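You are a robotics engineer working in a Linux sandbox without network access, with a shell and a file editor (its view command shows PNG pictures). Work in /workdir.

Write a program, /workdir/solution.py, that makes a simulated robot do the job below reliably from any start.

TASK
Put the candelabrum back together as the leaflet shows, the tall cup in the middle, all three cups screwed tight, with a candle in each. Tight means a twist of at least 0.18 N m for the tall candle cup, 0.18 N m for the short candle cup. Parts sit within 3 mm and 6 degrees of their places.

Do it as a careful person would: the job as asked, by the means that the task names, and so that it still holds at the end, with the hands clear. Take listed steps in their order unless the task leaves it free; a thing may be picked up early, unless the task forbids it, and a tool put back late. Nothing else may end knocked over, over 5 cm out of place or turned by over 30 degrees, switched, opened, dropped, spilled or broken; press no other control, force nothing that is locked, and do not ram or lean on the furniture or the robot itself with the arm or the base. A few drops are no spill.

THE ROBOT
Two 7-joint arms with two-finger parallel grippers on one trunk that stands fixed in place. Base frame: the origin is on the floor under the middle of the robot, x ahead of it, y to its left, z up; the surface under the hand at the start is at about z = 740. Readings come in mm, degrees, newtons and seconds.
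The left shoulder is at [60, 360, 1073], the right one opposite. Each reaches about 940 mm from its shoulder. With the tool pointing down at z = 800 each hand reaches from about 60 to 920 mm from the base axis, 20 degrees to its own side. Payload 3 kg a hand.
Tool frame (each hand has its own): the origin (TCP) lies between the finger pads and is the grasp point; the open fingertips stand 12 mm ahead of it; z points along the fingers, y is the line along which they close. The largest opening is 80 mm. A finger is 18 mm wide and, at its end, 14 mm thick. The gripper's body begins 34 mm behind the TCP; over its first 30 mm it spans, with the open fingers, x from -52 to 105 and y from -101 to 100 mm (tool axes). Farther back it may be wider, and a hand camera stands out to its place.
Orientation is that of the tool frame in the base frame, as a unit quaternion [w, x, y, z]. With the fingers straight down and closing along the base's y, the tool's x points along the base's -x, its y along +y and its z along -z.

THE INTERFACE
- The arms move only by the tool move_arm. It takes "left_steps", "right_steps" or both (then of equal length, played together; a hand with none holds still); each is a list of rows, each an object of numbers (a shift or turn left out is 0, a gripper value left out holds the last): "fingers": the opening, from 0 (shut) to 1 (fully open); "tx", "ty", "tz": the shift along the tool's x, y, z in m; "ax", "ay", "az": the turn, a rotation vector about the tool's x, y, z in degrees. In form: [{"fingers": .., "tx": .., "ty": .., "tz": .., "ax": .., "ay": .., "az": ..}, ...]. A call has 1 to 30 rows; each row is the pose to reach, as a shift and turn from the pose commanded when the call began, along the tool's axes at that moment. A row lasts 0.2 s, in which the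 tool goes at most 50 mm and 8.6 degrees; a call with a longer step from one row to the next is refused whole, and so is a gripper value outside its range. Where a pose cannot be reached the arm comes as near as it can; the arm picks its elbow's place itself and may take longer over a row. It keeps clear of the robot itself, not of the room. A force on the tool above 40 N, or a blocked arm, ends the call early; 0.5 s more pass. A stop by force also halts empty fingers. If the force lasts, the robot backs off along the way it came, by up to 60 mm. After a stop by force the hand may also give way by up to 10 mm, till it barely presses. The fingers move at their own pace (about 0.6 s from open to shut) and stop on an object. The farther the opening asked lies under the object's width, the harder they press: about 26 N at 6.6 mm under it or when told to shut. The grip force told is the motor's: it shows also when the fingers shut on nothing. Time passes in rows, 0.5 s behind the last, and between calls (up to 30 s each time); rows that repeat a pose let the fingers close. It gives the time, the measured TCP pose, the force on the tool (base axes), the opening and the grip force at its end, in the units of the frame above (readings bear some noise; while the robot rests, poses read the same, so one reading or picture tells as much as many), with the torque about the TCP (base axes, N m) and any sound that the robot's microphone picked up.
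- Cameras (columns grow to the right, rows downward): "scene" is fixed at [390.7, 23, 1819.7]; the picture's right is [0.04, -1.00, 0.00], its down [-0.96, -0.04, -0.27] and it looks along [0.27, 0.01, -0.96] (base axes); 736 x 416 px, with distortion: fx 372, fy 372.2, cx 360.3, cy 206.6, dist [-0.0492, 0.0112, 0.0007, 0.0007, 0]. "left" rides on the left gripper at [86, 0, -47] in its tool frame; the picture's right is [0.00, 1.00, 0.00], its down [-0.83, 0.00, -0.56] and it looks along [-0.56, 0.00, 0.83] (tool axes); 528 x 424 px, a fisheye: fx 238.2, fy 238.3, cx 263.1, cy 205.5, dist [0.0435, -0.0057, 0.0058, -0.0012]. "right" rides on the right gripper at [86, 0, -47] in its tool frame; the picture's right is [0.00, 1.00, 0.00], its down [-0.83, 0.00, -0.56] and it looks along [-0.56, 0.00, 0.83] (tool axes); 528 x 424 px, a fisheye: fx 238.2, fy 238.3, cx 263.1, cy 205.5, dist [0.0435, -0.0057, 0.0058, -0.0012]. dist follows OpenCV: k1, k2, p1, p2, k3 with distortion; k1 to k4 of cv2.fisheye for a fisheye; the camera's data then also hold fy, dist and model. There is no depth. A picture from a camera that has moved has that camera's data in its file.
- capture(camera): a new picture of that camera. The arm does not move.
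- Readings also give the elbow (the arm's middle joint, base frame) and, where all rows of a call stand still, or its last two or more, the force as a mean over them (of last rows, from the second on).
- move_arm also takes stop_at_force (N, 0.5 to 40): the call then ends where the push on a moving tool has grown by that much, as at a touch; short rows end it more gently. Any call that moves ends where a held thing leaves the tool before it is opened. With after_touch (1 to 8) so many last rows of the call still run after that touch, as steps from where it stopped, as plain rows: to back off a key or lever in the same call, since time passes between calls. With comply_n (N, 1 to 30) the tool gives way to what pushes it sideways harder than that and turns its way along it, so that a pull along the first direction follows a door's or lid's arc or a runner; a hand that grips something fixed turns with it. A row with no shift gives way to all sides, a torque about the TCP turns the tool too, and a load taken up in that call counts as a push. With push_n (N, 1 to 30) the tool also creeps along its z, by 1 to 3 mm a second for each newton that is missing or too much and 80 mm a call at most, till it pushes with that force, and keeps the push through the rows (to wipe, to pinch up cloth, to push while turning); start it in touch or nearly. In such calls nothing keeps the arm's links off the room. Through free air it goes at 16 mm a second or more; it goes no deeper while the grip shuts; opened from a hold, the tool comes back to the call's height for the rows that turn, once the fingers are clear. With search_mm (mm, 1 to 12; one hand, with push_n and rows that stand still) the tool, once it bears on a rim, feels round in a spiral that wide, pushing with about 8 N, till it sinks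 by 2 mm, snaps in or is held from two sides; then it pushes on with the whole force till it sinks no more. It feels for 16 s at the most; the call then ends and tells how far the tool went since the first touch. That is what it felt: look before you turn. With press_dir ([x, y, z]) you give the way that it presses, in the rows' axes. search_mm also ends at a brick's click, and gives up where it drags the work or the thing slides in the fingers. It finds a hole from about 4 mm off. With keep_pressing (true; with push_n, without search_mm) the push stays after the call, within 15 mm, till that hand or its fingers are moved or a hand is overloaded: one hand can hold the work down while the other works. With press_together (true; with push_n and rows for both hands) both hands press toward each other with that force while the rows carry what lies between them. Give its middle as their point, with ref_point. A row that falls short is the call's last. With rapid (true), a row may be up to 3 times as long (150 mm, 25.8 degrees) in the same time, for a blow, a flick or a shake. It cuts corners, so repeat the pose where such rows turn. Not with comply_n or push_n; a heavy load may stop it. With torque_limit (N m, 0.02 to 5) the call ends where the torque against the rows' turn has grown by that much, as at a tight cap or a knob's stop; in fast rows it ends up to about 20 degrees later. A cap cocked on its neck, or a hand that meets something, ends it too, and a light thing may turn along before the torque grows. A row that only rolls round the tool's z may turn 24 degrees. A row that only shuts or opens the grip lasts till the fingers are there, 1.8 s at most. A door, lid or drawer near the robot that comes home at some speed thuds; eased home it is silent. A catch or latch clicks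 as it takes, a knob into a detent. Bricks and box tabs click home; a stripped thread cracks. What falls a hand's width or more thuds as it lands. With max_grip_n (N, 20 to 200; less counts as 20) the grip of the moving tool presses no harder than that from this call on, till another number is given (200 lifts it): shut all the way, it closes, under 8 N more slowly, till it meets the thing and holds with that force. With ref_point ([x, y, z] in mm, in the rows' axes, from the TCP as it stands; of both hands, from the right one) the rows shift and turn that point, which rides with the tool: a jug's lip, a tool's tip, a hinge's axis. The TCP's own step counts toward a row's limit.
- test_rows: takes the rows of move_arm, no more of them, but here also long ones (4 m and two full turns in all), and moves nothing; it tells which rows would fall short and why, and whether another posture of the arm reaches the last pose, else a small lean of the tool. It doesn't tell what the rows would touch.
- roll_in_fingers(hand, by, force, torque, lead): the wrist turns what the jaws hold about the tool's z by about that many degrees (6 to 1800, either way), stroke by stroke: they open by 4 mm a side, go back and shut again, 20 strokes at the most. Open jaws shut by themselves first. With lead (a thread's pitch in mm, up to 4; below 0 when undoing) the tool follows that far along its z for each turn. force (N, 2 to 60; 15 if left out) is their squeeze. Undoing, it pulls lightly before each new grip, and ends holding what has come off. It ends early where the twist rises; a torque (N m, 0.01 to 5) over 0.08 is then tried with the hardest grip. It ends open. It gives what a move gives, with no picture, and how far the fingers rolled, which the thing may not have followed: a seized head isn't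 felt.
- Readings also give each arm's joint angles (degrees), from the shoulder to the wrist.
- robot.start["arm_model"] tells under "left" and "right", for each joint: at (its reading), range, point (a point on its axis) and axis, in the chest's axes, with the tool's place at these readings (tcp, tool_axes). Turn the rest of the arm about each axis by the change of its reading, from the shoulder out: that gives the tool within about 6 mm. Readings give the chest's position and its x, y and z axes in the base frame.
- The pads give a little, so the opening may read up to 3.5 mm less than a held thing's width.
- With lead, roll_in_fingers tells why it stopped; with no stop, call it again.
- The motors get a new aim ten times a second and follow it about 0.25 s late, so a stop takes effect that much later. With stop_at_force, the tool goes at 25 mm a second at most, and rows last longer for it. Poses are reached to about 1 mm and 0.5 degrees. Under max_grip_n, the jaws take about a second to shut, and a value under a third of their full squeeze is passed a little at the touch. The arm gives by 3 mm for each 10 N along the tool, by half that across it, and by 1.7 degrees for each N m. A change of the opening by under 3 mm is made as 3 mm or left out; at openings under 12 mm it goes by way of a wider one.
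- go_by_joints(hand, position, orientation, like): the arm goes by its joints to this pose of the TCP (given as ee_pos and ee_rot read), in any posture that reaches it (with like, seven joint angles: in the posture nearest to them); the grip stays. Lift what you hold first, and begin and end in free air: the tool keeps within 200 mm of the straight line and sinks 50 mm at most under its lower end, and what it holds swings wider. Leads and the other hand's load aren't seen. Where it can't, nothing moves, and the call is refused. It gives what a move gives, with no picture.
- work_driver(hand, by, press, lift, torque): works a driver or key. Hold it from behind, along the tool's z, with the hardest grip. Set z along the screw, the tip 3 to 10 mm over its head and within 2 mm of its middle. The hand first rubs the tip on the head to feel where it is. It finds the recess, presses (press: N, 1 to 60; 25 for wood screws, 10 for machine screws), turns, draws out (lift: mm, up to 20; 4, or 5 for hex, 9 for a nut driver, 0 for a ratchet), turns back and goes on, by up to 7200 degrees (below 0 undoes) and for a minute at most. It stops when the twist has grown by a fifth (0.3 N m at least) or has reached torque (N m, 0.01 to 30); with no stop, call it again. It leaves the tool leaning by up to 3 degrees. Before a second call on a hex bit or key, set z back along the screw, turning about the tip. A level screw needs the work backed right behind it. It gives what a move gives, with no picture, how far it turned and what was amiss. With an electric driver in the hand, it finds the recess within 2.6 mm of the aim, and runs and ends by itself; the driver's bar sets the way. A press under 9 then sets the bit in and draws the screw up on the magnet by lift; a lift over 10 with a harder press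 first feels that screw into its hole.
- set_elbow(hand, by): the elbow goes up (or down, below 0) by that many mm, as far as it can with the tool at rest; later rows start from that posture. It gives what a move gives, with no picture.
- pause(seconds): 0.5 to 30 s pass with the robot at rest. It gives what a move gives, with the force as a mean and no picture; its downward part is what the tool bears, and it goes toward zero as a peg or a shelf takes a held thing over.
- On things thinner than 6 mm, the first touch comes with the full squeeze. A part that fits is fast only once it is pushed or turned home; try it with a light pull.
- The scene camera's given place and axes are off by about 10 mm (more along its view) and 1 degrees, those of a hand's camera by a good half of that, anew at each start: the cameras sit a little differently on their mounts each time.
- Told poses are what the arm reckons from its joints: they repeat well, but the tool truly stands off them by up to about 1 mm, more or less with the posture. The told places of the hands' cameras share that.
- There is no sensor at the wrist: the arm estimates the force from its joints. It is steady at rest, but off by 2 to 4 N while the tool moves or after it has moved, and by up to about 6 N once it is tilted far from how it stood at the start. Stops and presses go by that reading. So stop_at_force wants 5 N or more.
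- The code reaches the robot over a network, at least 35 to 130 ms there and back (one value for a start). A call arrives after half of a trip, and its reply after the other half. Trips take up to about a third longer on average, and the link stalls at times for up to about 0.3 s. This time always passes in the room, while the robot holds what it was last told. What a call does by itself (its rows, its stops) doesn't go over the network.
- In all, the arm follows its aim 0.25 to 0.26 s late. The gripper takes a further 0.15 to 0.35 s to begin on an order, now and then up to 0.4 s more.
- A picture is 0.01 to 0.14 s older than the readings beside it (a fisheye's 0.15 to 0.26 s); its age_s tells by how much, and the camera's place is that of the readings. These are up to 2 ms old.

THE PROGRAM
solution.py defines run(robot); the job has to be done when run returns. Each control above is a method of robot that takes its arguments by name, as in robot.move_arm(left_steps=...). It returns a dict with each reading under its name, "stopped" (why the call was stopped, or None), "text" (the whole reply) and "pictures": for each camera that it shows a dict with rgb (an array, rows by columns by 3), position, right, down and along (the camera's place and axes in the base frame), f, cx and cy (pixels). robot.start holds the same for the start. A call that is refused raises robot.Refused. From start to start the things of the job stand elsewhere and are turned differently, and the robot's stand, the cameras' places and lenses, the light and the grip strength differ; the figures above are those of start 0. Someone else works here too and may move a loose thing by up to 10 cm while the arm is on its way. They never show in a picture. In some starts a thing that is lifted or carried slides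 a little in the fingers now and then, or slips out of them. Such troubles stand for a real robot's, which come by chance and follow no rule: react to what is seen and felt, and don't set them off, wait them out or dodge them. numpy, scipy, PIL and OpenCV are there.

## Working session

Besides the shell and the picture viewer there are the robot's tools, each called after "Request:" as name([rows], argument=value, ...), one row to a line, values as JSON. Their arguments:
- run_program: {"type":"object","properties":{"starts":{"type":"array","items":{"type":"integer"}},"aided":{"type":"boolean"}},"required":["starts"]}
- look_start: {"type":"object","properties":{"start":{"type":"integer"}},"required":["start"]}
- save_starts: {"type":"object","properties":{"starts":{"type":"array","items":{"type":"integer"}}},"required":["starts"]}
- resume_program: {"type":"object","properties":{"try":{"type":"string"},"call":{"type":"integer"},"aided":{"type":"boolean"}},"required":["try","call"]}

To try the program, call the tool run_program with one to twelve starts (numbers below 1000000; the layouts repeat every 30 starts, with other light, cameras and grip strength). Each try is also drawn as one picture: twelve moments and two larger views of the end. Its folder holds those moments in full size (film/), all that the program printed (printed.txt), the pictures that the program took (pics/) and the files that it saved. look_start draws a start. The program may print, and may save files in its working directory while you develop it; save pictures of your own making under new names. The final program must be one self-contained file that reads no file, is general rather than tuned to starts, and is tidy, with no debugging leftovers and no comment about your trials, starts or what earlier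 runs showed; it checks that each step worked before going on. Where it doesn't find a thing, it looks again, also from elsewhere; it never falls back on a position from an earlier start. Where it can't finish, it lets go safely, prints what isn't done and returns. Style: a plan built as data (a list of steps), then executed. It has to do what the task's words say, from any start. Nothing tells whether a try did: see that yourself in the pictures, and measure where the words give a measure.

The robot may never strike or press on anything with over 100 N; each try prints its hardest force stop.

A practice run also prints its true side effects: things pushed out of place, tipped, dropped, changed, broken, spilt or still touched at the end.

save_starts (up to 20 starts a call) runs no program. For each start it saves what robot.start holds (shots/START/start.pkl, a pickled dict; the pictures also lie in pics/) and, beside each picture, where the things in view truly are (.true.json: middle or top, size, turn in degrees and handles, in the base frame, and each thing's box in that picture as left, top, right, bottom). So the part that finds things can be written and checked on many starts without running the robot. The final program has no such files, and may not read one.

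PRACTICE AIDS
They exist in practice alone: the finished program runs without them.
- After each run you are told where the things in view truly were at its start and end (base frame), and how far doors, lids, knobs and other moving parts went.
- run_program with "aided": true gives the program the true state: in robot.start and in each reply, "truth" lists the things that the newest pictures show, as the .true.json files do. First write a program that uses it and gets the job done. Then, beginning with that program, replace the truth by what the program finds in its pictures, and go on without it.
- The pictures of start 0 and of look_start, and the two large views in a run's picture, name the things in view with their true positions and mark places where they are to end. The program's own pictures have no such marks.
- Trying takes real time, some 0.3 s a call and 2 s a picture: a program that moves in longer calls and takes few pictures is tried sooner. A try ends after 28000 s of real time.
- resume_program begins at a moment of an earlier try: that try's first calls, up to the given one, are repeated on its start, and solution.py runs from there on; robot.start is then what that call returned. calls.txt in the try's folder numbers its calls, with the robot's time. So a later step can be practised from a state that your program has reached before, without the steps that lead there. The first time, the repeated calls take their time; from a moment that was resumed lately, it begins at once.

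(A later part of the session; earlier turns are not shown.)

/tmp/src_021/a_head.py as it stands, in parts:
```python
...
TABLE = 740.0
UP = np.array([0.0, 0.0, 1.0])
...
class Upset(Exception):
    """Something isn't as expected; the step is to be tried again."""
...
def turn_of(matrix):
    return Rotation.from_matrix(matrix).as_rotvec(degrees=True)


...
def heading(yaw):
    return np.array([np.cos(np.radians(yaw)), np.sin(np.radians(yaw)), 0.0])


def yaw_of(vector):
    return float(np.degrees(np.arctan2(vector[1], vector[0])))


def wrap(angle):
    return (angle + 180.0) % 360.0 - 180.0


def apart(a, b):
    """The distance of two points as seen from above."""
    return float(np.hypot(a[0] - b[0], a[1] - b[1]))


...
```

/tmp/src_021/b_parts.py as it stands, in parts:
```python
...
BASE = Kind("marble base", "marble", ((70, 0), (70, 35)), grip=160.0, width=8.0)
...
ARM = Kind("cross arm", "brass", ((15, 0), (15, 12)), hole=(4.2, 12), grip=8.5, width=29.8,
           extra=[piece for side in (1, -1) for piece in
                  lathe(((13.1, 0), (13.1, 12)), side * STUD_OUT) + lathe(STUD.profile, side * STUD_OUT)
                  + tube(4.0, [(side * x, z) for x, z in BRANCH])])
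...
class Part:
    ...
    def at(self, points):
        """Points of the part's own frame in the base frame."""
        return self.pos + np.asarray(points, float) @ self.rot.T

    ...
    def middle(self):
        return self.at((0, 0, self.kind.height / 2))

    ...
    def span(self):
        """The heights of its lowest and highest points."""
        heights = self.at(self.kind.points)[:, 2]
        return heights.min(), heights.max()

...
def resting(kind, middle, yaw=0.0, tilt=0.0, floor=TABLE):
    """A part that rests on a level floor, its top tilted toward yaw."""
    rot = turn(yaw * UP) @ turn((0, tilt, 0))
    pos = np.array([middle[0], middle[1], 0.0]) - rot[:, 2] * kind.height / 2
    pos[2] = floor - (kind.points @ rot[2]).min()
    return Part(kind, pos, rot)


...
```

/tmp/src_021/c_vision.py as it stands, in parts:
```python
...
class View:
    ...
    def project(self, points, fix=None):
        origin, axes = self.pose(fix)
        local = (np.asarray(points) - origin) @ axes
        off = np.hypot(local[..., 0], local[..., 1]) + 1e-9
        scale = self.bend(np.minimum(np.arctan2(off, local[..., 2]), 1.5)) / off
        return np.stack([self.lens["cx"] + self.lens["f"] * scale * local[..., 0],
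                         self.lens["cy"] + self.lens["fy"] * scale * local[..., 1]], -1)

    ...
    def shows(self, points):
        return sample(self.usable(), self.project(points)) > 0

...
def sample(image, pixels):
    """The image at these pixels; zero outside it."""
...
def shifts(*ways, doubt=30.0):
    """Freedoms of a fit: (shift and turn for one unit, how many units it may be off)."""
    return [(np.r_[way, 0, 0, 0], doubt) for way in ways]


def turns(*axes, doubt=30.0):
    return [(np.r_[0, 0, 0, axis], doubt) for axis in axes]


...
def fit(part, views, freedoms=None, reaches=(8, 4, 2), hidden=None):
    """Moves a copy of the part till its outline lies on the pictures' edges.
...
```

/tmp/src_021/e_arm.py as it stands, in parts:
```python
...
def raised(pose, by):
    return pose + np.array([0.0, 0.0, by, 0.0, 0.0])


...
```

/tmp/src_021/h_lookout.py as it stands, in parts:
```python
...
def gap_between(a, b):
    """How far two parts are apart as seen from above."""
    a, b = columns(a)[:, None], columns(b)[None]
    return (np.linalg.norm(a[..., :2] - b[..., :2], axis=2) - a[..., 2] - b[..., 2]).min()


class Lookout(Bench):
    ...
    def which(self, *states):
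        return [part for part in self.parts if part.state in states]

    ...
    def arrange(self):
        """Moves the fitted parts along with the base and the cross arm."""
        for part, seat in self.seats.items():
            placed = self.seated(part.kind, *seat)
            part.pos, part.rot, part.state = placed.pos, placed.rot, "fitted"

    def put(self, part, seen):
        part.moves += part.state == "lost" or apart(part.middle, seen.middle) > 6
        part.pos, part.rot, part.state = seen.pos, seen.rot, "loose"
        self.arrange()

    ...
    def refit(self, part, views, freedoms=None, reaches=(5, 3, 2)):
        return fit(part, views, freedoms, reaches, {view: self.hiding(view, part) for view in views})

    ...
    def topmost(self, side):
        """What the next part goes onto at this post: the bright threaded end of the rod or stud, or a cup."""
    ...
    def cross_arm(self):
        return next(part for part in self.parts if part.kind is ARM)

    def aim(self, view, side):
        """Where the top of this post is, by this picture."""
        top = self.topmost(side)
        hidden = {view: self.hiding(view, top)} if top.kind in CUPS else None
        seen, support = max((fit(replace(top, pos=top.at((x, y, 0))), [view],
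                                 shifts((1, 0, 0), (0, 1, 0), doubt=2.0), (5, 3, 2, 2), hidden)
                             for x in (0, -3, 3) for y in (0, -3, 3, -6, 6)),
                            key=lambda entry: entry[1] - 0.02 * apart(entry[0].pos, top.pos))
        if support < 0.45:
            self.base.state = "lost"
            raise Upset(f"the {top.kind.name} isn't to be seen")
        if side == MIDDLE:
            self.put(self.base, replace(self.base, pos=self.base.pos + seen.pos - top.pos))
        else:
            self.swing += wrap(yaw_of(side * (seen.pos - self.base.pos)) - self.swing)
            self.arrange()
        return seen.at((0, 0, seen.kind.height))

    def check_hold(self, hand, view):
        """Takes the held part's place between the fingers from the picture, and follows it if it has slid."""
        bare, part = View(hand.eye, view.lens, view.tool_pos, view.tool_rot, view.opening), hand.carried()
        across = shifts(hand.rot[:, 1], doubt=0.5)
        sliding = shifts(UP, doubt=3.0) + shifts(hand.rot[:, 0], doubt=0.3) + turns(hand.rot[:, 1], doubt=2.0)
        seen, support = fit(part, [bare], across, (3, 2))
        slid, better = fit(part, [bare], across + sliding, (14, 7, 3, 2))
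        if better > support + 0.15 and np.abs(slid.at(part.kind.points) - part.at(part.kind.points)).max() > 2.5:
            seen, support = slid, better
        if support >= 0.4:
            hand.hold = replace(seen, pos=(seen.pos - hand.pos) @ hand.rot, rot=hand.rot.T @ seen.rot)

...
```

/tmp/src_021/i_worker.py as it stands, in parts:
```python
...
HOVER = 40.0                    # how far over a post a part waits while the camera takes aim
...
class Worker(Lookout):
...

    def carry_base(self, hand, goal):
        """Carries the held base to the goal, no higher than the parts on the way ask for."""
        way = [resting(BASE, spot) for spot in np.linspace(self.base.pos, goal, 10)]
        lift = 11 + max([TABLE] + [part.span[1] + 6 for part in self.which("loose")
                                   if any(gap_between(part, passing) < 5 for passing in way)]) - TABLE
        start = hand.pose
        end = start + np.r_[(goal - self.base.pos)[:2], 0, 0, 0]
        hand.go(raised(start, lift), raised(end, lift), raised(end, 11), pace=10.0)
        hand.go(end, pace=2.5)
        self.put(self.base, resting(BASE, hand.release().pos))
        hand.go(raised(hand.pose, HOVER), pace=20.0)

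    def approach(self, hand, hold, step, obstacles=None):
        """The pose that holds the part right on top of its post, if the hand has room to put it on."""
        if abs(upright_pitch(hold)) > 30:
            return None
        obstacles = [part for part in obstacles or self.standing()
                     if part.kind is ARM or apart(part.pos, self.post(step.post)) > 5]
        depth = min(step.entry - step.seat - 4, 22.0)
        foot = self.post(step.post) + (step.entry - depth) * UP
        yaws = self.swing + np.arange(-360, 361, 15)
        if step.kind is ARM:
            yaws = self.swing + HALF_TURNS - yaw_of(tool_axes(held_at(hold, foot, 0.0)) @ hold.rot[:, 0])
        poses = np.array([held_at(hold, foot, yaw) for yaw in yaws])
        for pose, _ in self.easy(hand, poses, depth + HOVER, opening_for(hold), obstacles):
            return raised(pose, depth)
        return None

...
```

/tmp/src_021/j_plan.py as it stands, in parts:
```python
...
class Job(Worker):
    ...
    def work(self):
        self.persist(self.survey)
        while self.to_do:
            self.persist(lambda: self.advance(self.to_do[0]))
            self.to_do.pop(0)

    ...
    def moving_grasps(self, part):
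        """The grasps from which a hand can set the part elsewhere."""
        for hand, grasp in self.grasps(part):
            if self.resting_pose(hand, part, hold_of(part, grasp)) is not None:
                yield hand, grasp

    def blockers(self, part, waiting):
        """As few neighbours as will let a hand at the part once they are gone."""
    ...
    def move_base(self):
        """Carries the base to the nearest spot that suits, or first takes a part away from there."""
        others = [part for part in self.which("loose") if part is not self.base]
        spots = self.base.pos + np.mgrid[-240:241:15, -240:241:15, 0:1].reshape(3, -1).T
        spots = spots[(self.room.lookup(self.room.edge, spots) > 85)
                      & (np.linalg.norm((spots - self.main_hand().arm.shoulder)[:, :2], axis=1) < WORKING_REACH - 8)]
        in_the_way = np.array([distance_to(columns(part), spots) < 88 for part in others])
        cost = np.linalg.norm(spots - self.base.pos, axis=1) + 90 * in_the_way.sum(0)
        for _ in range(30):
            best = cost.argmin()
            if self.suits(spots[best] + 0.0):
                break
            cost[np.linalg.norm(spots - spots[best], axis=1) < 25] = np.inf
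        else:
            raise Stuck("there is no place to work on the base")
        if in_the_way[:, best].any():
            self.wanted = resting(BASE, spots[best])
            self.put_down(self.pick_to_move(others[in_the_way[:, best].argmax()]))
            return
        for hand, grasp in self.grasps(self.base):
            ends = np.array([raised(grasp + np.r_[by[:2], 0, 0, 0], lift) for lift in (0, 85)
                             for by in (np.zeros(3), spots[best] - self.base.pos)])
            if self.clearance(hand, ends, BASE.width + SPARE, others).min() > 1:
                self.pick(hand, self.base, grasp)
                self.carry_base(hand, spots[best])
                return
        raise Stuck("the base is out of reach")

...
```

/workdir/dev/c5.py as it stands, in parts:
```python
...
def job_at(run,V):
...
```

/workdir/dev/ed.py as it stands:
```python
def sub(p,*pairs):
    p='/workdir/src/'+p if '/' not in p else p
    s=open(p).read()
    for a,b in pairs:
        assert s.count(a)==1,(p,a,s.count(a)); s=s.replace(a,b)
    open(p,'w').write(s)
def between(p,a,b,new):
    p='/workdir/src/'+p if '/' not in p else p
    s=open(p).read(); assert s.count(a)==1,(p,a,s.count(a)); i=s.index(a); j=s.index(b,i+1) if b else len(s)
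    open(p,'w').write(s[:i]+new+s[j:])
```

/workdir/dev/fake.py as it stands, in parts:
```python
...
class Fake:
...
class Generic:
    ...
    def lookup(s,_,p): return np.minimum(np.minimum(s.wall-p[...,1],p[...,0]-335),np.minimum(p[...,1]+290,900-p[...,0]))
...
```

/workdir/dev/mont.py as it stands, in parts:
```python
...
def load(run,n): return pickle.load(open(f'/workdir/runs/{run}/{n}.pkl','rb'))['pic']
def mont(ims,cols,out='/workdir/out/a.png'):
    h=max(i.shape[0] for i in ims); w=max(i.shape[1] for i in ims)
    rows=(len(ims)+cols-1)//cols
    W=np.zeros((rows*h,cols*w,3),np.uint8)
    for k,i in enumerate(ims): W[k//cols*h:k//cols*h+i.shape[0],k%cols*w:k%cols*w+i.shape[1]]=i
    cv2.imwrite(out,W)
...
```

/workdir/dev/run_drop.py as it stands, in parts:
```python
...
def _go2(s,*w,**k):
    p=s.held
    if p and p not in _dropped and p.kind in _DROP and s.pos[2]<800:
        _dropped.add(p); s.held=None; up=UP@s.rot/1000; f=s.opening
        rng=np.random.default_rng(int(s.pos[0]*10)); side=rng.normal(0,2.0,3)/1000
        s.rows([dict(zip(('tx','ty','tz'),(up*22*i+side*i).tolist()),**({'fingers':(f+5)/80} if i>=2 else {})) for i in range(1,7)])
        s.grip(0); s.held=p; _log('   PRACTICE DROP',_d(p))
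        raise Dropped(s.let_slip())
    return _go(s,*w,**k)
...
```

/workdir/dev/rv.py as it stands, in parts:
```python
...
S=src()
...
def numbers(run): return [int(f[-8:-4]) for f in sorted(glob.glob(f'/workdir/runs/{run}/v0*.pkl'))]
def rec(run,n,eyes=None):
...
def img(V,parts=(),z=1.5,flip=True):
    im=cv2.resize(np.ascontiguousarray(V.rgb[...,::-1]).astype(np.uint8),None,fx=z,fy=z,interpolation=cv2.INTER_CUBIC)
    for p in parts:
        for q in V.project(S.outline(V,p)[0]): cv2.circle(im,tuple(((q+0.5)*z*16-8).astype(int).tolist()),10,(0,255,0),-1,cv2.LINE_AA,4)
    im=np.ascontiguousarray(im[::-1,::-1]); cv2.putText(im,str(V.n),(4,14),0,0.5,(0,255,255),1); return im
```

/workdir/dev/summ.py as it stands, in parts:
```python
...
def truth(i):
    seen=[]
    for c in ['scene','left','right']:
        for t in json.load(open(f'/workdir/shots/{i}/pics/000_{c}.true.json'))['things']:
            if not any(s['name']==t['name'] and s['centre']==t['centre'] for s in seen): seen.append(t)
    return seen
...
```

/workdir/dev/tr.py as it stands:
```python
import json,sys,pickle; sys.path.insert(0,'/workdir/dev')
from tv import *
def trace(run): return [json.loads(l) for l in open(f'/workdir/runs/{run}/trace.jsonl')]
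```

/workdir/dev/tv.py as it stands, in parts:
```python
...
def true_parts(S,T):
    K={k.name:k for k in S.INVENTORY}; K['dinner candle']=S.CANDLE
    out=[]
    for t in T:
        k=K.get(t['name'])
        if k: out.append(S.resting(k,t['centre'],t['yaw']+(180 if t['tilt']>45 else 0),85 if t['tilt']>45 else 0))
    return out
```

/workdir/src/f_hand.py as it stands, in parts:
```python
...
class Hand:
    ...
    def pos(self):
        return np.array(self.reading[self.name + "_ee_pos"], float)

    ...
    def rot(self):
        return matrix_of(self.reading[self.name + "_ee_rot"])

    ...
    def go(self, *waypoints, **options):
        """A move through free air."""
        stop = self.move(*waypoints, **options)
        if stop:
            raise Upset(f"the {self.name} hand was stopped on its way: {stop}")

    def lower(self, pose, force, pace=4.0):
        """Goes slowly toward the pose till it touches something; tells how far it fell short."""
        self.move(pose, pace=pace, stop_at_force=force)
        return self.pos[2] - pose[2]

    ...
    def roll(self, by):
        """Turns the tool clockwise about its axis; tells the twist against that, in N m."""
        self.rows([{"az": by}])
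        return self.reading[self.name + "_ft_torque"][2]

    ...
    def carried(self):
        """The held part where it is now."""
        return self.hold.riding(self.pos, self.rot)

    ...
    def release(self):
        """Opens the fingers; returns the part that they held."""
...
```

View /workdir/out/a.png

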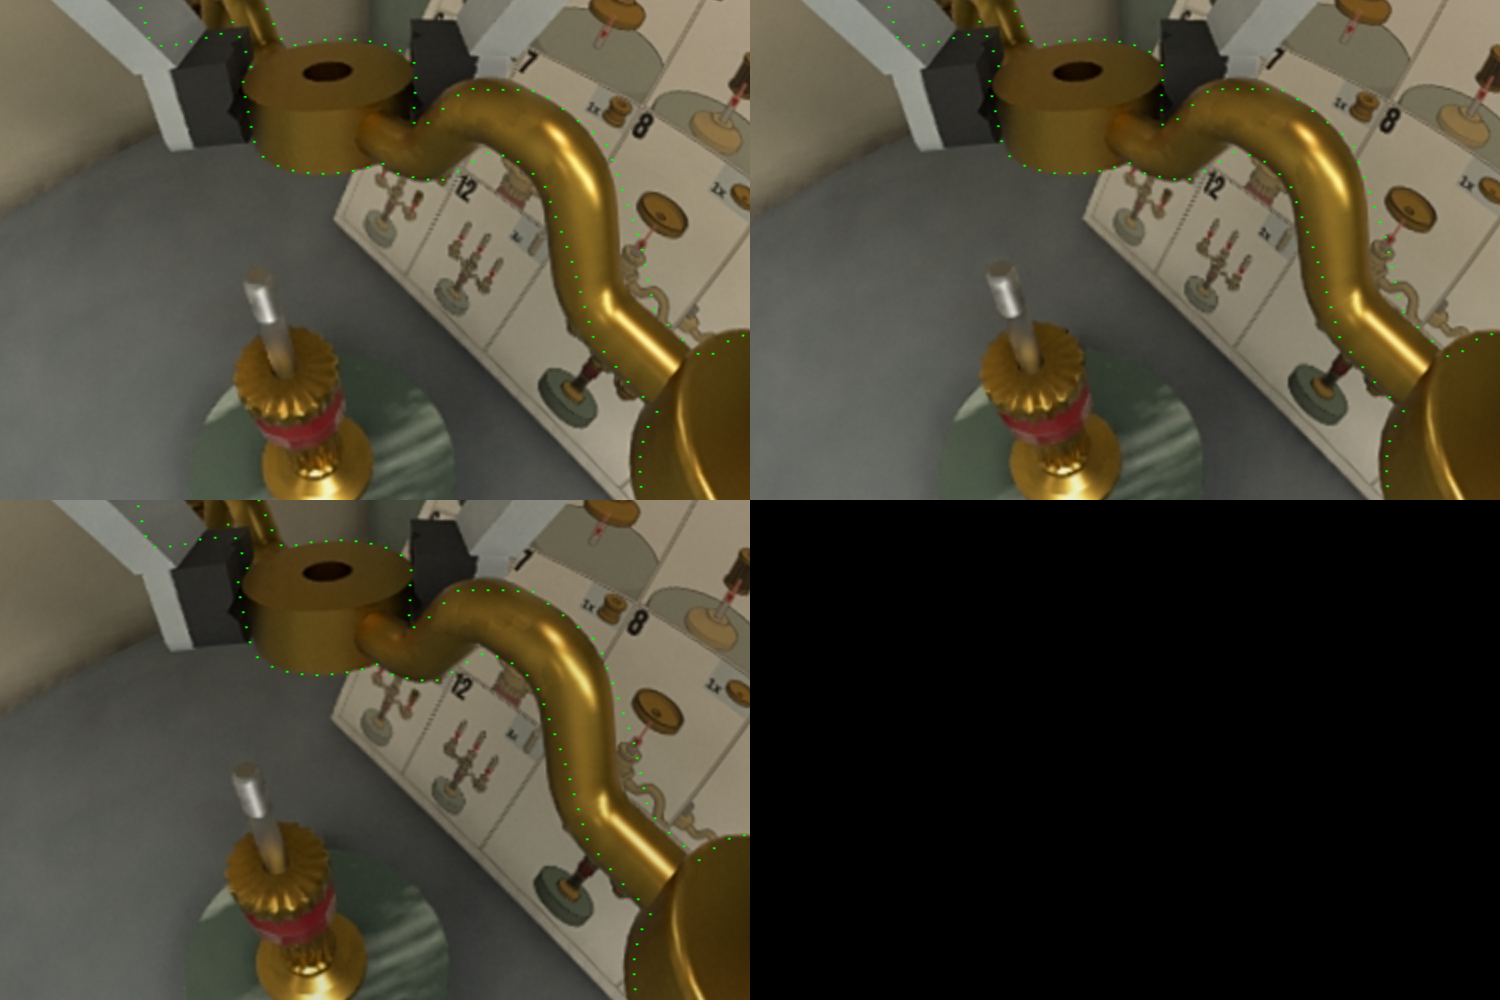

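```bash
cd /workdir; grep carry_base runs/*/log.txt; cat > /tmp/t1.py <<'E'
from rv import *
import re,os
for run in sorted(os.listdir('/workdir/runs')):
    if not os.path.exists(f'/workdir/runs/{run}/log.txt'): continue
    for m in re.finditer(r'\[(\d+) t=\d+\] carry_base',open(f'/workdir/runs/{run}/log.txt').read()):
        for r in trace(run):
            if int(m[1])<=r['n']<int(m[1])+5 and 't' in r:
                print(run,r['n'],r['t'],r['left_ee_pos'],r['left_gripper_width'],r['left_gripper_force'],r['left_ft_force'],(r['stopped'] or '')[29:70],[(t['centre'],t['tilt'],t['yaw']) for t in r.get('truth') or [] if t['name'] in('marble base',)])
V=rec('021_start33',48); b=V.parts[0]; 
V2=rec('021_start33',41)
mont([img(V,[b,V.parts[-1]],z=1.5),img(V2,[b,V.parts[-1]],z=1.5)],2)
E
/tmp/py /tmp/t1.py
```

```text
runs/017_start25/log.txt:[35 t=84] carry_base left [770.0, 109.7, 740.0]
runs/020_start41/log.txt:[35 t=84] carry_base left [801.7, 251.4, 740.0]
runs/021_start33/log.txt:[35 t=81] carry_base left [672.4, 250.1, 740.0]
runs/021_start37/log.txt:[52 t=126] carry_base left [707.2, 331.4, 740.0]
017_start25 35 83.5 [829.1, 111.1, 905.2] 7.8 30.2 [-0.1, -1.1, 0.1]  [([830.0, 110.0, 829.0], 0, -105.0)]
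017_start25 36 86.7 [768.9, 109.8, 915.9] 7.8 30.0 [-0.8, 0.1, -12.8]  [([770.0, 110.0, 840.0], 1, -104.0)]
017_start25 37 88.5 [769.1, 110.1, 905.8] 7.8 29.8 [-0.2, 0.2, -11.9]  [([771.0, 110.0, 830.0], 0, -104.0)]
017_start25 38 89.8 [769.2, 110.1, 906.3] 23.7 0.2 [-0.6, -0.1, 1.0]  [([771.0, 110.0, 829.0], 0, -104.0)]
017_start25 39 90.9 [768.9, 110.0, 946.0] 23.7 0.1 [0.0, -0.2, 1.2]  [([771.0, 110.0, 829.0], 0, -104.0)]
020_start41 35 83.9 [800.3, 191.7, 904.7] 7.8 24.0 [1.0, -0.2, 0.0]  [([802.0, 192.0, 829.0], 0, 67.0)]
020_start41 36 86.8 [801.4, 252.3, 915.2] 7.8 24.2 [-0.1, -0.4, -13.0]  [([803.0, 252.0, 840.0], 0, 68.0)]
020_start41 37 88.6 [802.0, 250.2, 905.4] 7.8 23.8 [1.0, 0.6, -10.6]  [([803.0, 250.0, 829.0], 0, 69.0)]
020_start41 38 89.8 [802.5, 250.2, 906.0] 23.8 0.0 [-0.3, -0.3, -0.6]  [([803.0, 250.0, 829.0], 0, 69.0)]
020_start41 39 90.9 [801.6, 250.2, 946.0] 23.8 0.1 [0.5, 0.3, -1.7]  [([803.0, 250.0, 829.0], 0, 69.0)]
021_start33 35 81.3 [701.1, 249.4, 905.1] 7.8 20.5 [1.3, -1.9, -1.4]  [([702.0, 249.0, 829.0], 0, -72.0)]
021_start33 36 83.7 [674.2, 249.9, 918.1] 7.8 21.0 [6.6, -1.0, -3.5]  [([684.0, 250.0, 836.0], 6, -76.0)]
021_start33 37 85.6 [676.6, 249.2, 915.5] 7.8 20.6 [10.0, 1.1, 12.6]  [([686.0, 250.0, 835.0], 5, -77.0)]
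021_start33 38 87.6 [678.1, 249.6, 915.8] 23.7 0.1 [1.0, -0.2, 1.7]  [([694.0, 249.0, 829.0], 0, -77.0)]
021_start33 39 88.8 [670.9, 249.2, 943.3] 23.7 0.1 [1.8, 0.4, 0.0]  [([694.0, 249.0, 829.0], 0, -77.0)]
021_start37 52 125.9 [737.1, 256.1, 904.8] 7.7 22.4 [1.2, -0.5, 0.8]  [([738.0, 256.0, 829.0], 0, -88.0)]
021_start37 53 129.4 [707.9, 331.4, 916.2] 7.7 23.5 [1.7, -0.1, -14.2]  [([708.0, 332.0, 840.0], 0, -90.0)]
021_start37 54 131.2 [707.3, 330.6, 906.0] 7.7 23.4 [0.8, -1.1, -8.8]  [([708.0, 331.0, 829.0], 0, -91.0)]
021_start37 55 132.4 [706.9, 330.8, 904.9] 23.8 0.1 [0.3, -0.6, 1.3]  [([708.0, 331.0, 829.0], 0, -91.0)]
021_start37 56 133.5 [707.1, 330.2, 944.7] 23.8 0.1 [-0.4, -1.1, -2.2]  [([708.0, 331.0, 829.0], 0, -91.0)]
```

View /workdir/out/a.png

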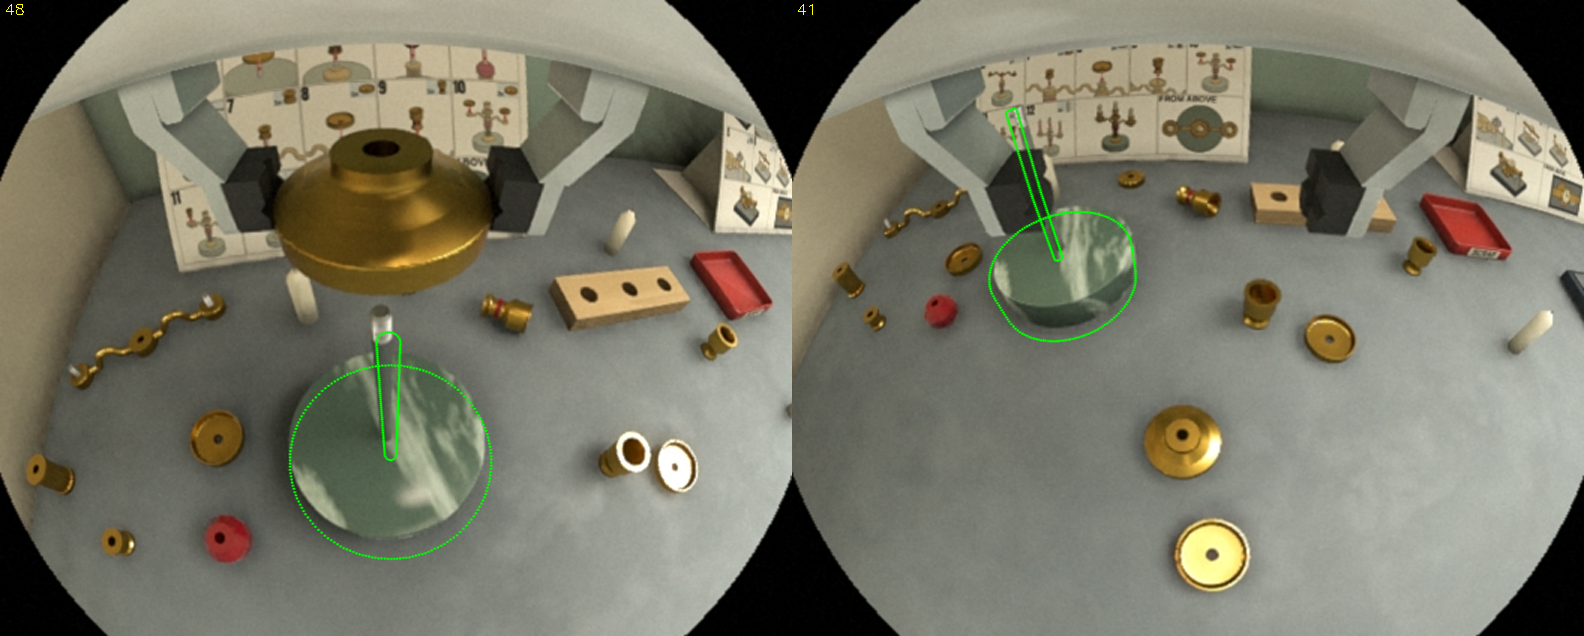

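```bash
cd /workdir; cat > /tmp/t1.py <<'E'
from c5 import *
import os
rng=np.random.default_rng(1); R=[]
for run in sys.argv[1:]:
    log=open(f'/workdir/runs/{run}/log.txt').read()
    for m in re.finditer(r'\[(\d+) t=\d+\]    aim view (-?\d)',log):
        V=rec(run,int(m[1])); J,h=job_at(run,V); t=[t for t in V.truth if t['name']=='marble base']
        if not t: continue
        c=np.array([*t[0]['centre'][:2],740.]); row=[]
        for off in (0,10,20):
            J.base.pos=c+off*S.heading(rng.uniform(0,360)); J.arrange()
            seen,sup=J.refit(J.base,[V],reaches=(18,9,4,2)); row+=[S.apart(seen.pos,c),sup]
        R.append([int(m[2])!=0,J.cross_arm().state=='fitted']+row)
        if row[0]>4: print(run,m[1],np.round(row,2))
R=np.array(R,float)
for k in ((0,0),(0,1),(1,1)):
    a=R[(R[:,0]==k[0])&(R[:,1]==k[1])][:,2:]; print(k,len(a)); print(np.percentile(a,[0,10,50,90,100],axis=0).round(2))
E
(/tmp/py /tmp/t1.py 017_start0 017_start10 017_start13 017_start25 020_start35 020_start41 > /tmp/o1 &  /tmp/py /tmp/t1.py 020_start49 020_start56 021_start32 021_start37 021_start54 >/tmp/o2; wait); cat /tmp/o1 /tmp/o2
```

```text
(0, 0) 29
[[0.17 0.47 0.15 0.46 0.16 0.46]
 [0.33 0.64 0.32 0.63 0.33 0.62]
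 [0.65 0.71 0.65 0.69 0.64 0.69]
 [1.36 0.81 1.33 0.78 1.38 0.78]
 [1.52 0.82 1.43 0.8  1.61 0.81]]
(0, 1) 24
[[ 0.09  0.51  0.21  0.47  0.08  0.09]
 [ 0.31  0.55  0.27  0.52  0.37  0.42]
 [ 0.74  0.67  0.81  0.65  0.78  0.61]
 [ 1.19  0.82  1.17  0.78  1.42  0.74]
 [ 1.42  0.86  1.41  0.83 36.7   0.83]]
(1, 1) 41
[[ 0.34  0.32  0.16  0.29  0.16  0.16]
 [ 0.42  0.41  0.41  0.38  0.49  0.28]
 [ 0.89  0.69  0.92  0.65  1.1   0.57]
 [ 1.65  0.79  1.83  0.77 20.75  0.71]
 [ 2.2   0.87  2.96  0.86 48.81  0.81]]
(0, 0) 29
[[0.1  0.59 0.05 0.59 0.07 0.56]
 [0.49 0.63 0.5  0.61 0.49 0.6 ]
 [1.12 0.73 1.17 0.71 1.15 0.71]
 [1.54 0.79 1.52 0.77 1.55 0.76]
 [2.87 0.81 2.82 0.79 2.78 0.78]]
(0, 1) 21
[[0.09 0.46 0.14 0.37 0.16 0.35]
 [0.23 0.54 0.25 0.51 0.26 0.51]
 [0.9  0.68 0.74 0.65 1.   0.62]
 [1.65 0.8  1.61 0.78 1.64 0.76]
 [1.94 0.84 1.9  0.79 1.93 0.78]]
(1, 1) 32
[[ 0.1   0.36  0.1   0.23  0.12  0.22]
 [ 0.38  0.41  0.49  0.36  0.47  0.3 ]
 [ 0.86  0.69  0.81  0.65  1.15  0.59]
 [ 1.57  0.8   1.76  0.73 25.24  0.7 ]
 [ 2.79  0.83 29.42  0.78 45.74  0.75]]
```

```bash
cd /workdir; for r in 32 37 54; do grep -A12 "PRACTICE DROP" runs/021_start$r/log.txt | grep -E "PRACTICE|put lost" | cut -c1-150 | awk '/PRACTICE/{p=$0;next} p{print p; print "      " $0; p=""}' | sed -E 's/ +put lost .*-> / -> /; s/PRACTICE DROP//' | paste - - ; done; grep -E "!!" runs/021_start3[27]/log.txt | grep -v Dropped
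```

```text
[52 t=118]     fluted stem@[559.5, 256.6, 740.0]	      [55 t=121] -> fluted stem@[561.7, 254.6, 740.0] [0. 0. 1.]
[79 t=166]     ruby glass ball@[779.7, 485.2, 740.0]	      [82 t=170] -> ruby glass ball@[788.5, 487.1, 740.0] [0. 0. 1.]
[124 t=277]     cross arm@[480.0, 487.8, 740.0]	      [127 t=283] -> cross arm@[475.8, 491.8, 740.0] [0. 0. 1.]
[150 t=345]     spool neck@[469.2, 231.9, 740.0]	      [153 t=349] -> spool neck@[473.3, 226.3, 740.0] [0. 0. 1.]
[192 t=410]     tall candle cup@[774.2, 250.3, 751.9]	      [197 t=419] -> tall candle cup@[775.4, 244.0, 751.9] [0.38 0.92 0.1 ]
[279 t=617]     candle@[755.6, 50.3, 740.0]	      [282 t=620] -> candle@[757.2, 56.5, 749.8] [0.78 0.62 0.  ]
[305 t=658]     short candle cup@[588.5, 104.9, 740.0]	      [308 t=662] -> short candle cup@[582.6, 105.4, 740.0] [0. 0. 1.]
[359 t=802]     short candle cup@[512.6, 61.0, 740.0]	      [362 t=806] -> short candle cup@[518.3, 59.9, 740.0] [0. 0. 1.]
[413 t=960]     candle@[668.9, -10.9, 740.0]	      [416 t=966] -> candle@[669.1, -12.7, 740.0] [0. 0. 1.]
[442 t=1011]     candle@[889.0, -199.1, 740.0]	      [445 t=1015] -> candle@[889.7, -198.2, 740.0] [0. 0. 1.]
[81 t=177]     fluted stem@[759.4, 611.7, 740.0]	      [84 t=184] -> fluted stem@[760.4, 618.6, 740.0] [0. 0. 1.]
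[108 t=236]     ruby glass ball@[756.1, 545.9, 740.0]	      [111 t=241] -> ruby glass ball@[755.4, 549.4, 740.0] [0. 0. 1.]
[166 t=353]     cross arm@[842.3, 487.8, 740.0]	      [169 t=357] -> cross arm@[842.0, 477.0, 740.0] [0. 0. 1.]
[196 t=410]     spool neck@[662.1, 433.1, 740.0]	      [199 t=415] -> spool neck@[666.9, 427.2, 740.0] [0. 0. 1.]
[236 t=478]     tall candle cup@[856.8, 133.9, 751.9]	      [239 t=483] -> tall candle cup@[860.3, 130.4, 751.9] [-0.33  0.94  0.1 ]
[336 t=718]     short candle cup@[690.4, 125.5, 740.0]	      [339 t=722] -> short candle cup@[690.6, 128.4, 740.0] [0. 0. 1.]
[393 t=875]     short candle cup@[745.8, 64.8, 740.0]	      [396 t=878] -> short candle cup@[747.1, 58.6, 740.0] [0. 0. 1.]
[446 t=1016]     candle@[521.2, 144.4, 740.0]	      [449 t=1021] -> candle@[515.2, 138.9, 740.0] [0. 0. 1.]
[472 t=1054]     candle@[770.9, 14.9, 740.0]	      [475 t=1058] -> candle@[779.4, 0.7, 749.8] [-0.06 -1.    0.  ]
[484 t=1072]     candle@[547.9, -0.6, 740.0]	      [487 t=1076] -> candle@[548.5, -6.7, 749.8] [-0.5  -0.87  0.  ]
[52 t=114]     fluted stem@[511.9, 512.7, 740.0]	      [55 t=118] -> fluted stem@[526.1, 492.7, 753.7] [ 0.8 -0.6  0. ]
[114 t=227]     ruby glass ball@[569.6, 416.4, 740.0]	      [117 t=232] -> ruby glass ball@[570.3, 413.9, 740.0] [0. 0. 1.]
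[154 t=301]     cross arm@[775.7, 435.2, 740.0]	      [157 t=305] -> cross arm@[770.6, 438.0, 740.0] [0. 0. 1.]
[199 t=388]     spool neck@[392.4, 236.2, 740.0]	      [202 t=392] -> spool neck@[390.3, 236.4, 740.0] [0. 0. 1.]
[241 t=457]     tall candle cup@[434.0, 149.7, 751.9]	      [244 t=461] -> tall candle cup@[434.2, 149.5, 751.9] [ 0.99 -0.03  0.1 ]
[375 t=748]     short candle cup@[452.6, 224.4, 740.0]	      [378 t=752] -> short candle cup@[458.4, 229.5, 740.0] [0. 0. 1.]
[429 t=911]     short candle cup@[561.6, -97.0, 740.0]	      [432 t=915] -> short candle cup@[562.4, -93.3, 740.0] [0. 0. 1.]
[483 t=1069]     candle@[654.1, 48.6, 740.0]	      [486 t=1073] -> candle@[646.6, 41.8, 740.0] [0. 0. 1.]
[495 t=1086]     candle@[592.7, 117.3, 740.0]	      [498 t=1090] -> candle@[592.7, 120.4, 740.0] [0. 0. 1.]
[535 t=1148]     candle@[601.6, -19.4, 740.0]	      [538 t=1152] -> candle@[603.8, -16.7, 740.0] [0. 0. 1.]
```

```bash
cd /workdir; cat > /tmp/e1.py <<'E'
from ed import *
sub('h_lookout.py',('''        """Where the top of this post is, by this picture."""
        top = self.topmost(side)
''','''        """Where the top of this post is, by this picture."""
        seen, support = self.refit(self.base, [view], reaches=(18, 9, 4, 2))
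        if support > 0.35 and apart(seen.pos, self.base.pos) > 5:
            self.put(self.base, seen)
            raise Upset("the marble base isn't where it was")
        top = self.topmost(side)
'''),('''        across = shifts(hand.rot[:, 1], doubt=0.5)
''','''        across = shifts(hand.rot[:, 1], doubt=0.5) + (turns(UP, doubt=3.0) if part.kind is ARM else [])
'''),("seen, support = fit(part, [bare], across, (3, 2))","seen, support = fit(part, [bare], across, (12, 6, 3, 2) if part.kind is ARM else (3, 2))"))
between('i_worker.py','    def carry_base','    def approach','''    def carry_base(self, hand, goal):
        """Carries the held base to the goal, just over the parts on the way, and has it looked for there."""
        way = [resting(BASE, spot) for spot in np.linspace(self.base.pos, goal, 10)]
        lift = 26 + max([0] + [part.span[1] - TABLE for part in self.which("loose")
                               if any(gap_between(part, passing) < 5 for passing in way)])
        start = hand.pose
        end = start + np.r_[(goal - self.base.pos)[:2], 0, 0, 0]
        hand.go(raised(start, lift), pace=10.0)
        hand.go(raised(end, lift), raised(end, 20), pace=10.0)
        hand.lower(raised(end, -1), 8, pace=2.5)
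        self.put(self.base, resting(BASE, hand.release().pos))
        self.base.state = "lost"
        hand.go(raised(hand.pose, HOVER), pace=20.0)

''')
sub('j_plan.py',("for lift in (0, 85)","for lift in (0, 95)"))
E
/tmp/py /tmp/e1.py; cat > dev/fall.py <<'E'
# for each pick of the dry run: could the part be taken again if it fell over here?
import sys; sys.path.insert(0,'/workdir/dev')
from fake import *
class Fall(Dry):
    def pick(s,h,p,g):
        if p.kind in (S.CANDLE,S.TALL_CUP,S.STEM) and p not in s.tested:
            s.tested.add(p); keep=p.pos,p.rot; s.wanted0=s.wanted
            for _ in range(3 if p.kind is not S.STEM else 1):
                for _ in range(30):
                    yaw=s.rng.uniform(0,360); mid=S.Part(p.kind,*keep).middle
                    q=S.resting(p.kind,mid+s.rng.uniform(15,40)*S.heading(yaw+s.rng.normal(0,25)),yaw if p.kind is not S.TALL_CUP else S.yaw_of(keep[1][:,2])+s.rng.normal(0,30),max(p.kind.tilts))
                    if all(S.gap_between(q,o)>-2 for o in s.which('loose') if o is not p) and s.room.lookup(s.room.edge,q.at(q.kind.points)).min()>0: break
                p.pos,p.rot=q.pos,q.rot; t0=time.time(); s.wanted=None
                g2=next(s.moving_grasps(p),None); b=[] if g2 else s.blockers(p,())
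                print('  ',s.st,p.kind.name[:6],p.middle[:2].round(),round(S.yaw_of(p.rot[:,2])),'base',s.base.pos[:2].round(),'->',
                      f"{g2[0].name} by {S.wrap(g2[1][3]-S.yaw_of(p.rot[:,2])):.0f} pitch {g2[1][4]:.0f}" if g2 else f'blockers {len(b)}' if b else 'IMPOSSIBLE',f'{time.time()-t0:.0f}s',flush=True)
            p.pos,p.rot=keep; s.wanted=s.wanted0
        super().pick(h,p,g)
for st in map(int,sys.argv[1:]):
    r=Fake(st); J=r.J=Fall(r); J.T=true_parts(S,truth(st)); J.st=st; J.log=[]; J.pics=0; J.tested=set(); J.rng=np.random.default_rng(st)
    J.work()
E
(seq 0 29 | xargs -P2 -n3 /tmp/py dev/fall.py > out/fall_a.txt 2>&1 &); cat > /tmp/t1.py <<'E'
from c5 import *
ims=[]
for run in sys.argv[1:]:
  for n in numbers(run)[12:]:
    s=pickle.load(open(f'/workdir/runs/{run}/s{n:04d}.pkl','rb'))
    if not s['hold'] or s['hold'][0]!='cross arm': continue
    V=rec(run,n); J,h=job_at(run,V); h.reading.update({h.name+'_ee_pos':V.tool_pos,h.name+'_ee_rot':np.roll(Rotation.from_matrix(V.tool_rot).as_quat(),1)})
    h.held=J.cross_arm(); h.hold=S.Part(S.ARM,s['hold'][1],s['hold'][2],'held'); a=h.hold; J.check_hold(h,V); b=h.hold; J.check_hold(h,V)
    t=[t for t in V.truth if t['name']=='cross arm'][0]
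    print(run,n,a.pos,b.pos,h.hold.pos,'yaw err',S.wrap(2*(S.yaw_of(V.load.rot[:,0])-t['yaw']))/2,'->',S.wrap(2*(S.yaw_of(h.carried().rot[:,0])-t['yaw']))/2,S.turn_of(h.hold.rot@a.rot.T))
E
/tmp/py /tmp/t1.py 017_start0 017_start10 017_start13 017_start25 020_start35 020_start41 020_start49 020_start56 021_start32 021_start37 021_start54
```

```text
017_start0 95 [ 0.3  0.  13.9] [ 0.3  0.2 13.9] [ 0.3  0.2 13.9] yaw err 0.13163263158787686 -> 0.20184307855237194 [-0.   -0.   -0.07]
017_start10 113 [-0.2  0.  13.2] [-0.2  0.1 13.2] [-0.2   0.14 13.2 ] yaw err -0.06269476494247783 -> 0.030700225733426123 [-0.   -0.   -0.09]
017_start13 123 [-0.12  0.   13.5 ] [-0.12  0.   13.5 ] [-0.12  0.   13.5 ] yaw err 0.0858444820092501 -> 0.08584448200923589 [0. 0. 0.]
017_start25 110 [-0.89  0.   14.3 ] [-0.89 -0.17 14.3 ] [-0.89 -0.2  14.3 ] yaw err -0.009228926980512142 -> -0.19892662874394773 [-0.   -0.    0.19]
020_start35 101 [-0.64  0.   13.2 ] [-0.64  1.04 13.2 ] [-0.64  1.1  13.2 ] yaw err -0.6380719188691728 -> -0.4200214834540361 [ 0.    0.   -0.22]
020_start41 151 [ 0.34  0.   13.1 ] [ 0.34 -0.   13.1 ] [ 0.34 -0.01 13.1 ] yaw err 0.30794613649138114 -> 0.2600577460174236 [ 0.   -0.    0.05]
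020_start49 110 [ 0.23  0.   13.5 ] [ 0.23  0.3  13.5 ] [ 0.23  0.33 13.5 ] yaw err 0.6797699109706627 -> 0.12009476563346766 [0.   0.   0.56]
020_start56 99 [-0.17  0.   13.  ] [-0.17  0.   13.  ] [-0.17  0.   13.  ] yaw err -0.3030140031498689 -> -0.3030140031498689 [0. 0. 0.]
020_start56 105 [-0.17  0.   13.  ] [-0.17  0.15 13.  ] [-0.17  0.15 13.  ] yaw err 1.4918676519218081 -> 1.275689310293103 [-0.    0.    0.22]
021_start32 136 [ 0.37  0.   13.3 ] [ 0.37  0.08 13.3 ] [ 0.37  0.08 13.3 ] yaw err -0.8774300314848915 -> -0.8489448788083962 [-0.    0.   -0.03]
021_start37 180 [ 2.17  0.   15.49] [ 2.17  0.47 15.49] [ 2.17  0.6  15.49] yaw err -0.6132401443039726 -> -0.326820940087714 [-0.06  0.   -0.28]
021_start54 166 [-0.6  0.  13.4] [-0.6   0.49 13.4 ] [-0.6   0.67 13.4 ] yaw err -0.3905735576656326 -> -0.4066664091983512 [-0.    0.    0.02]
021_start54 172 [-0.6   0.49 13.4 ] [-0.6   0.67 13.4 ] [-0.6   0.74 13.4 ] yaw err 0.6093937850854729 -> 0.5105433146895564 [ 0.  -0.   0.1]
021_start54 180 [-0.6   0.82 13.4 ] [-0.6   0.38 13.4 ] [-0.6  0.3 13.4] yaw err 0.7123334704471205 -> -0.3053187523835561 [-0.    0.    1.02]
```

```bash
cd /workdir; cat > /tmp/t1.py <<'E'
from rv import *
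ims=[]
for run in ['017_start0','017_start10','017_start13','017_start25','020_start35','020_start41','020_start49','021_start54','021_start37']:
    V=rec(run,numbers(run)[11]); V.eye.tint=np.zeros(3)
    V2=rec(run,numbers(run)[8])
    # rectify onto a leaning plane
    u,v=np.meshgrid(np.arange(520),np.arange(330))
    P=np.dstack([960+0.42*(330-v)*0.9,520-u*1.05,740+(330-v)*0.9])
    best=max((rec(run,n) for n in numbers(run)[:12]),key=lambda W:W.shows(P[::10,::10]).mean() if W.eye.tint is not None or 1 else 0)
    ims.append(np.ascontiguousarray(S.sample(best.rgb,best.project(P))[...,::-1]).astype(np.uint8))
mont(ims,3)
E
/tmp/py /tmp/t1.py; ls shots/0; python - <<'E'
import json,glob
for f in glob.glob('/workdir/shots/0/pics/*scene*.true.json')[:1]:
    d=json.load(open(f)); print(str(d)[:900])
E
```

```text
pics
start.pkl
{'time_s': 0.0, 'things': [{'name': 'marble base', 'centre': [529.0, 154.0, 829.0], 'size': [140.0, 140.0, 179.0], 'yaw': -101.0, 'tilt': 0, 'foot_top_z': [740.0, 919.0], 'box': [288, 230, 339, 280]}, {'name': 'bell foot', 'centre': [536.0, 308.0, 750.0], 'size': [56.0, 56.0, 20.0], 'yaw': -102.0, 'tilt': 0, 'foot_top_z': [740.0, 760.0]}, {'name': 'fluted stem', 'centre': [433.0, 300.0, 760.0], 'size': [27.0, 27.0, 40.0], 'yaw': 19.0, 'tilt': 0, 'foot_top_z': [740.0, 780.0], 'box': [254, 281, 267, 291]}, {'name': 'ruby glass ball', 'centre': [597.0, 389.0, 754.0], 'size': [36.0, 36.0, 28.0], 'yaw': 13.0, 'tilt': 0, 'foot_top_z': [740.0, 768.0], 'box': [234, 222, 242, 235]}, {'name': 'beaded collar', 'centre': [797.0, 141.0, 745.0], 'size': [36.0, 36.0, 10.0], 'yaw': 75.0, 'tilt': 0, 'foot_top_z': [740.0, 750.0], 'box': [318, 163, 330, 174]}, {'name': 'cross arm', 'centre': [769.0, 448.0,
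```

View /workdir/out/a.png

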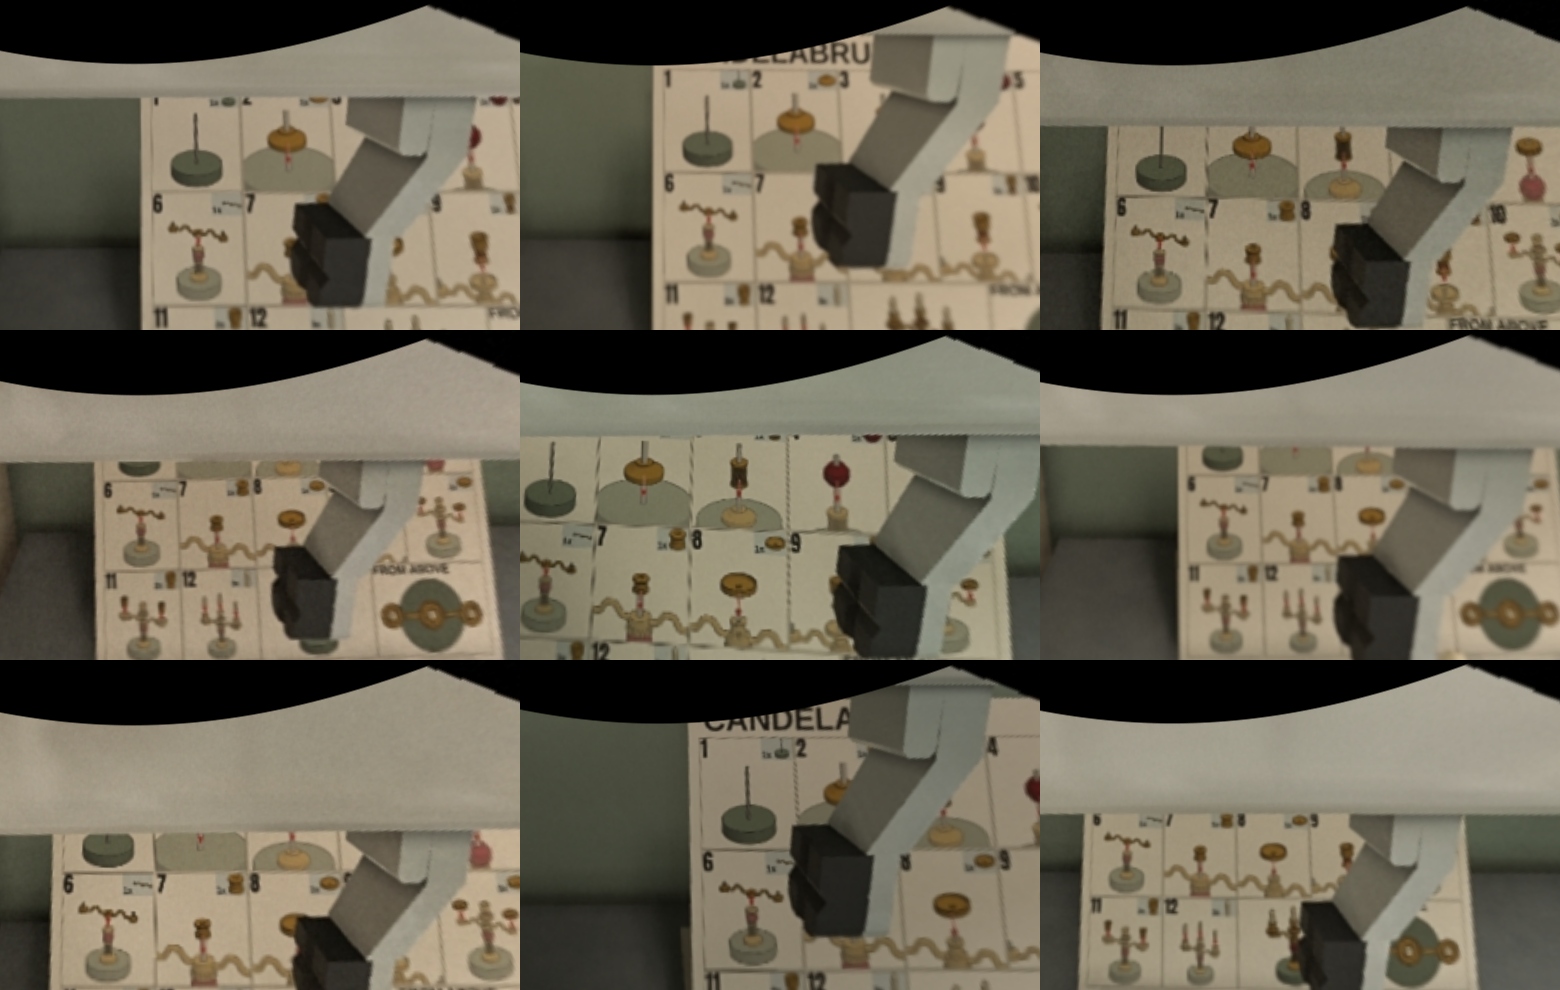

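```bash
cd /workdir; sleep 560; wc -l out/fall_a.txt; grep -c IMPOSS out/fall_a.txt; pgrep -f fall.py | wc -l
```

```text
211 out/fall_a.txt
30
3
```

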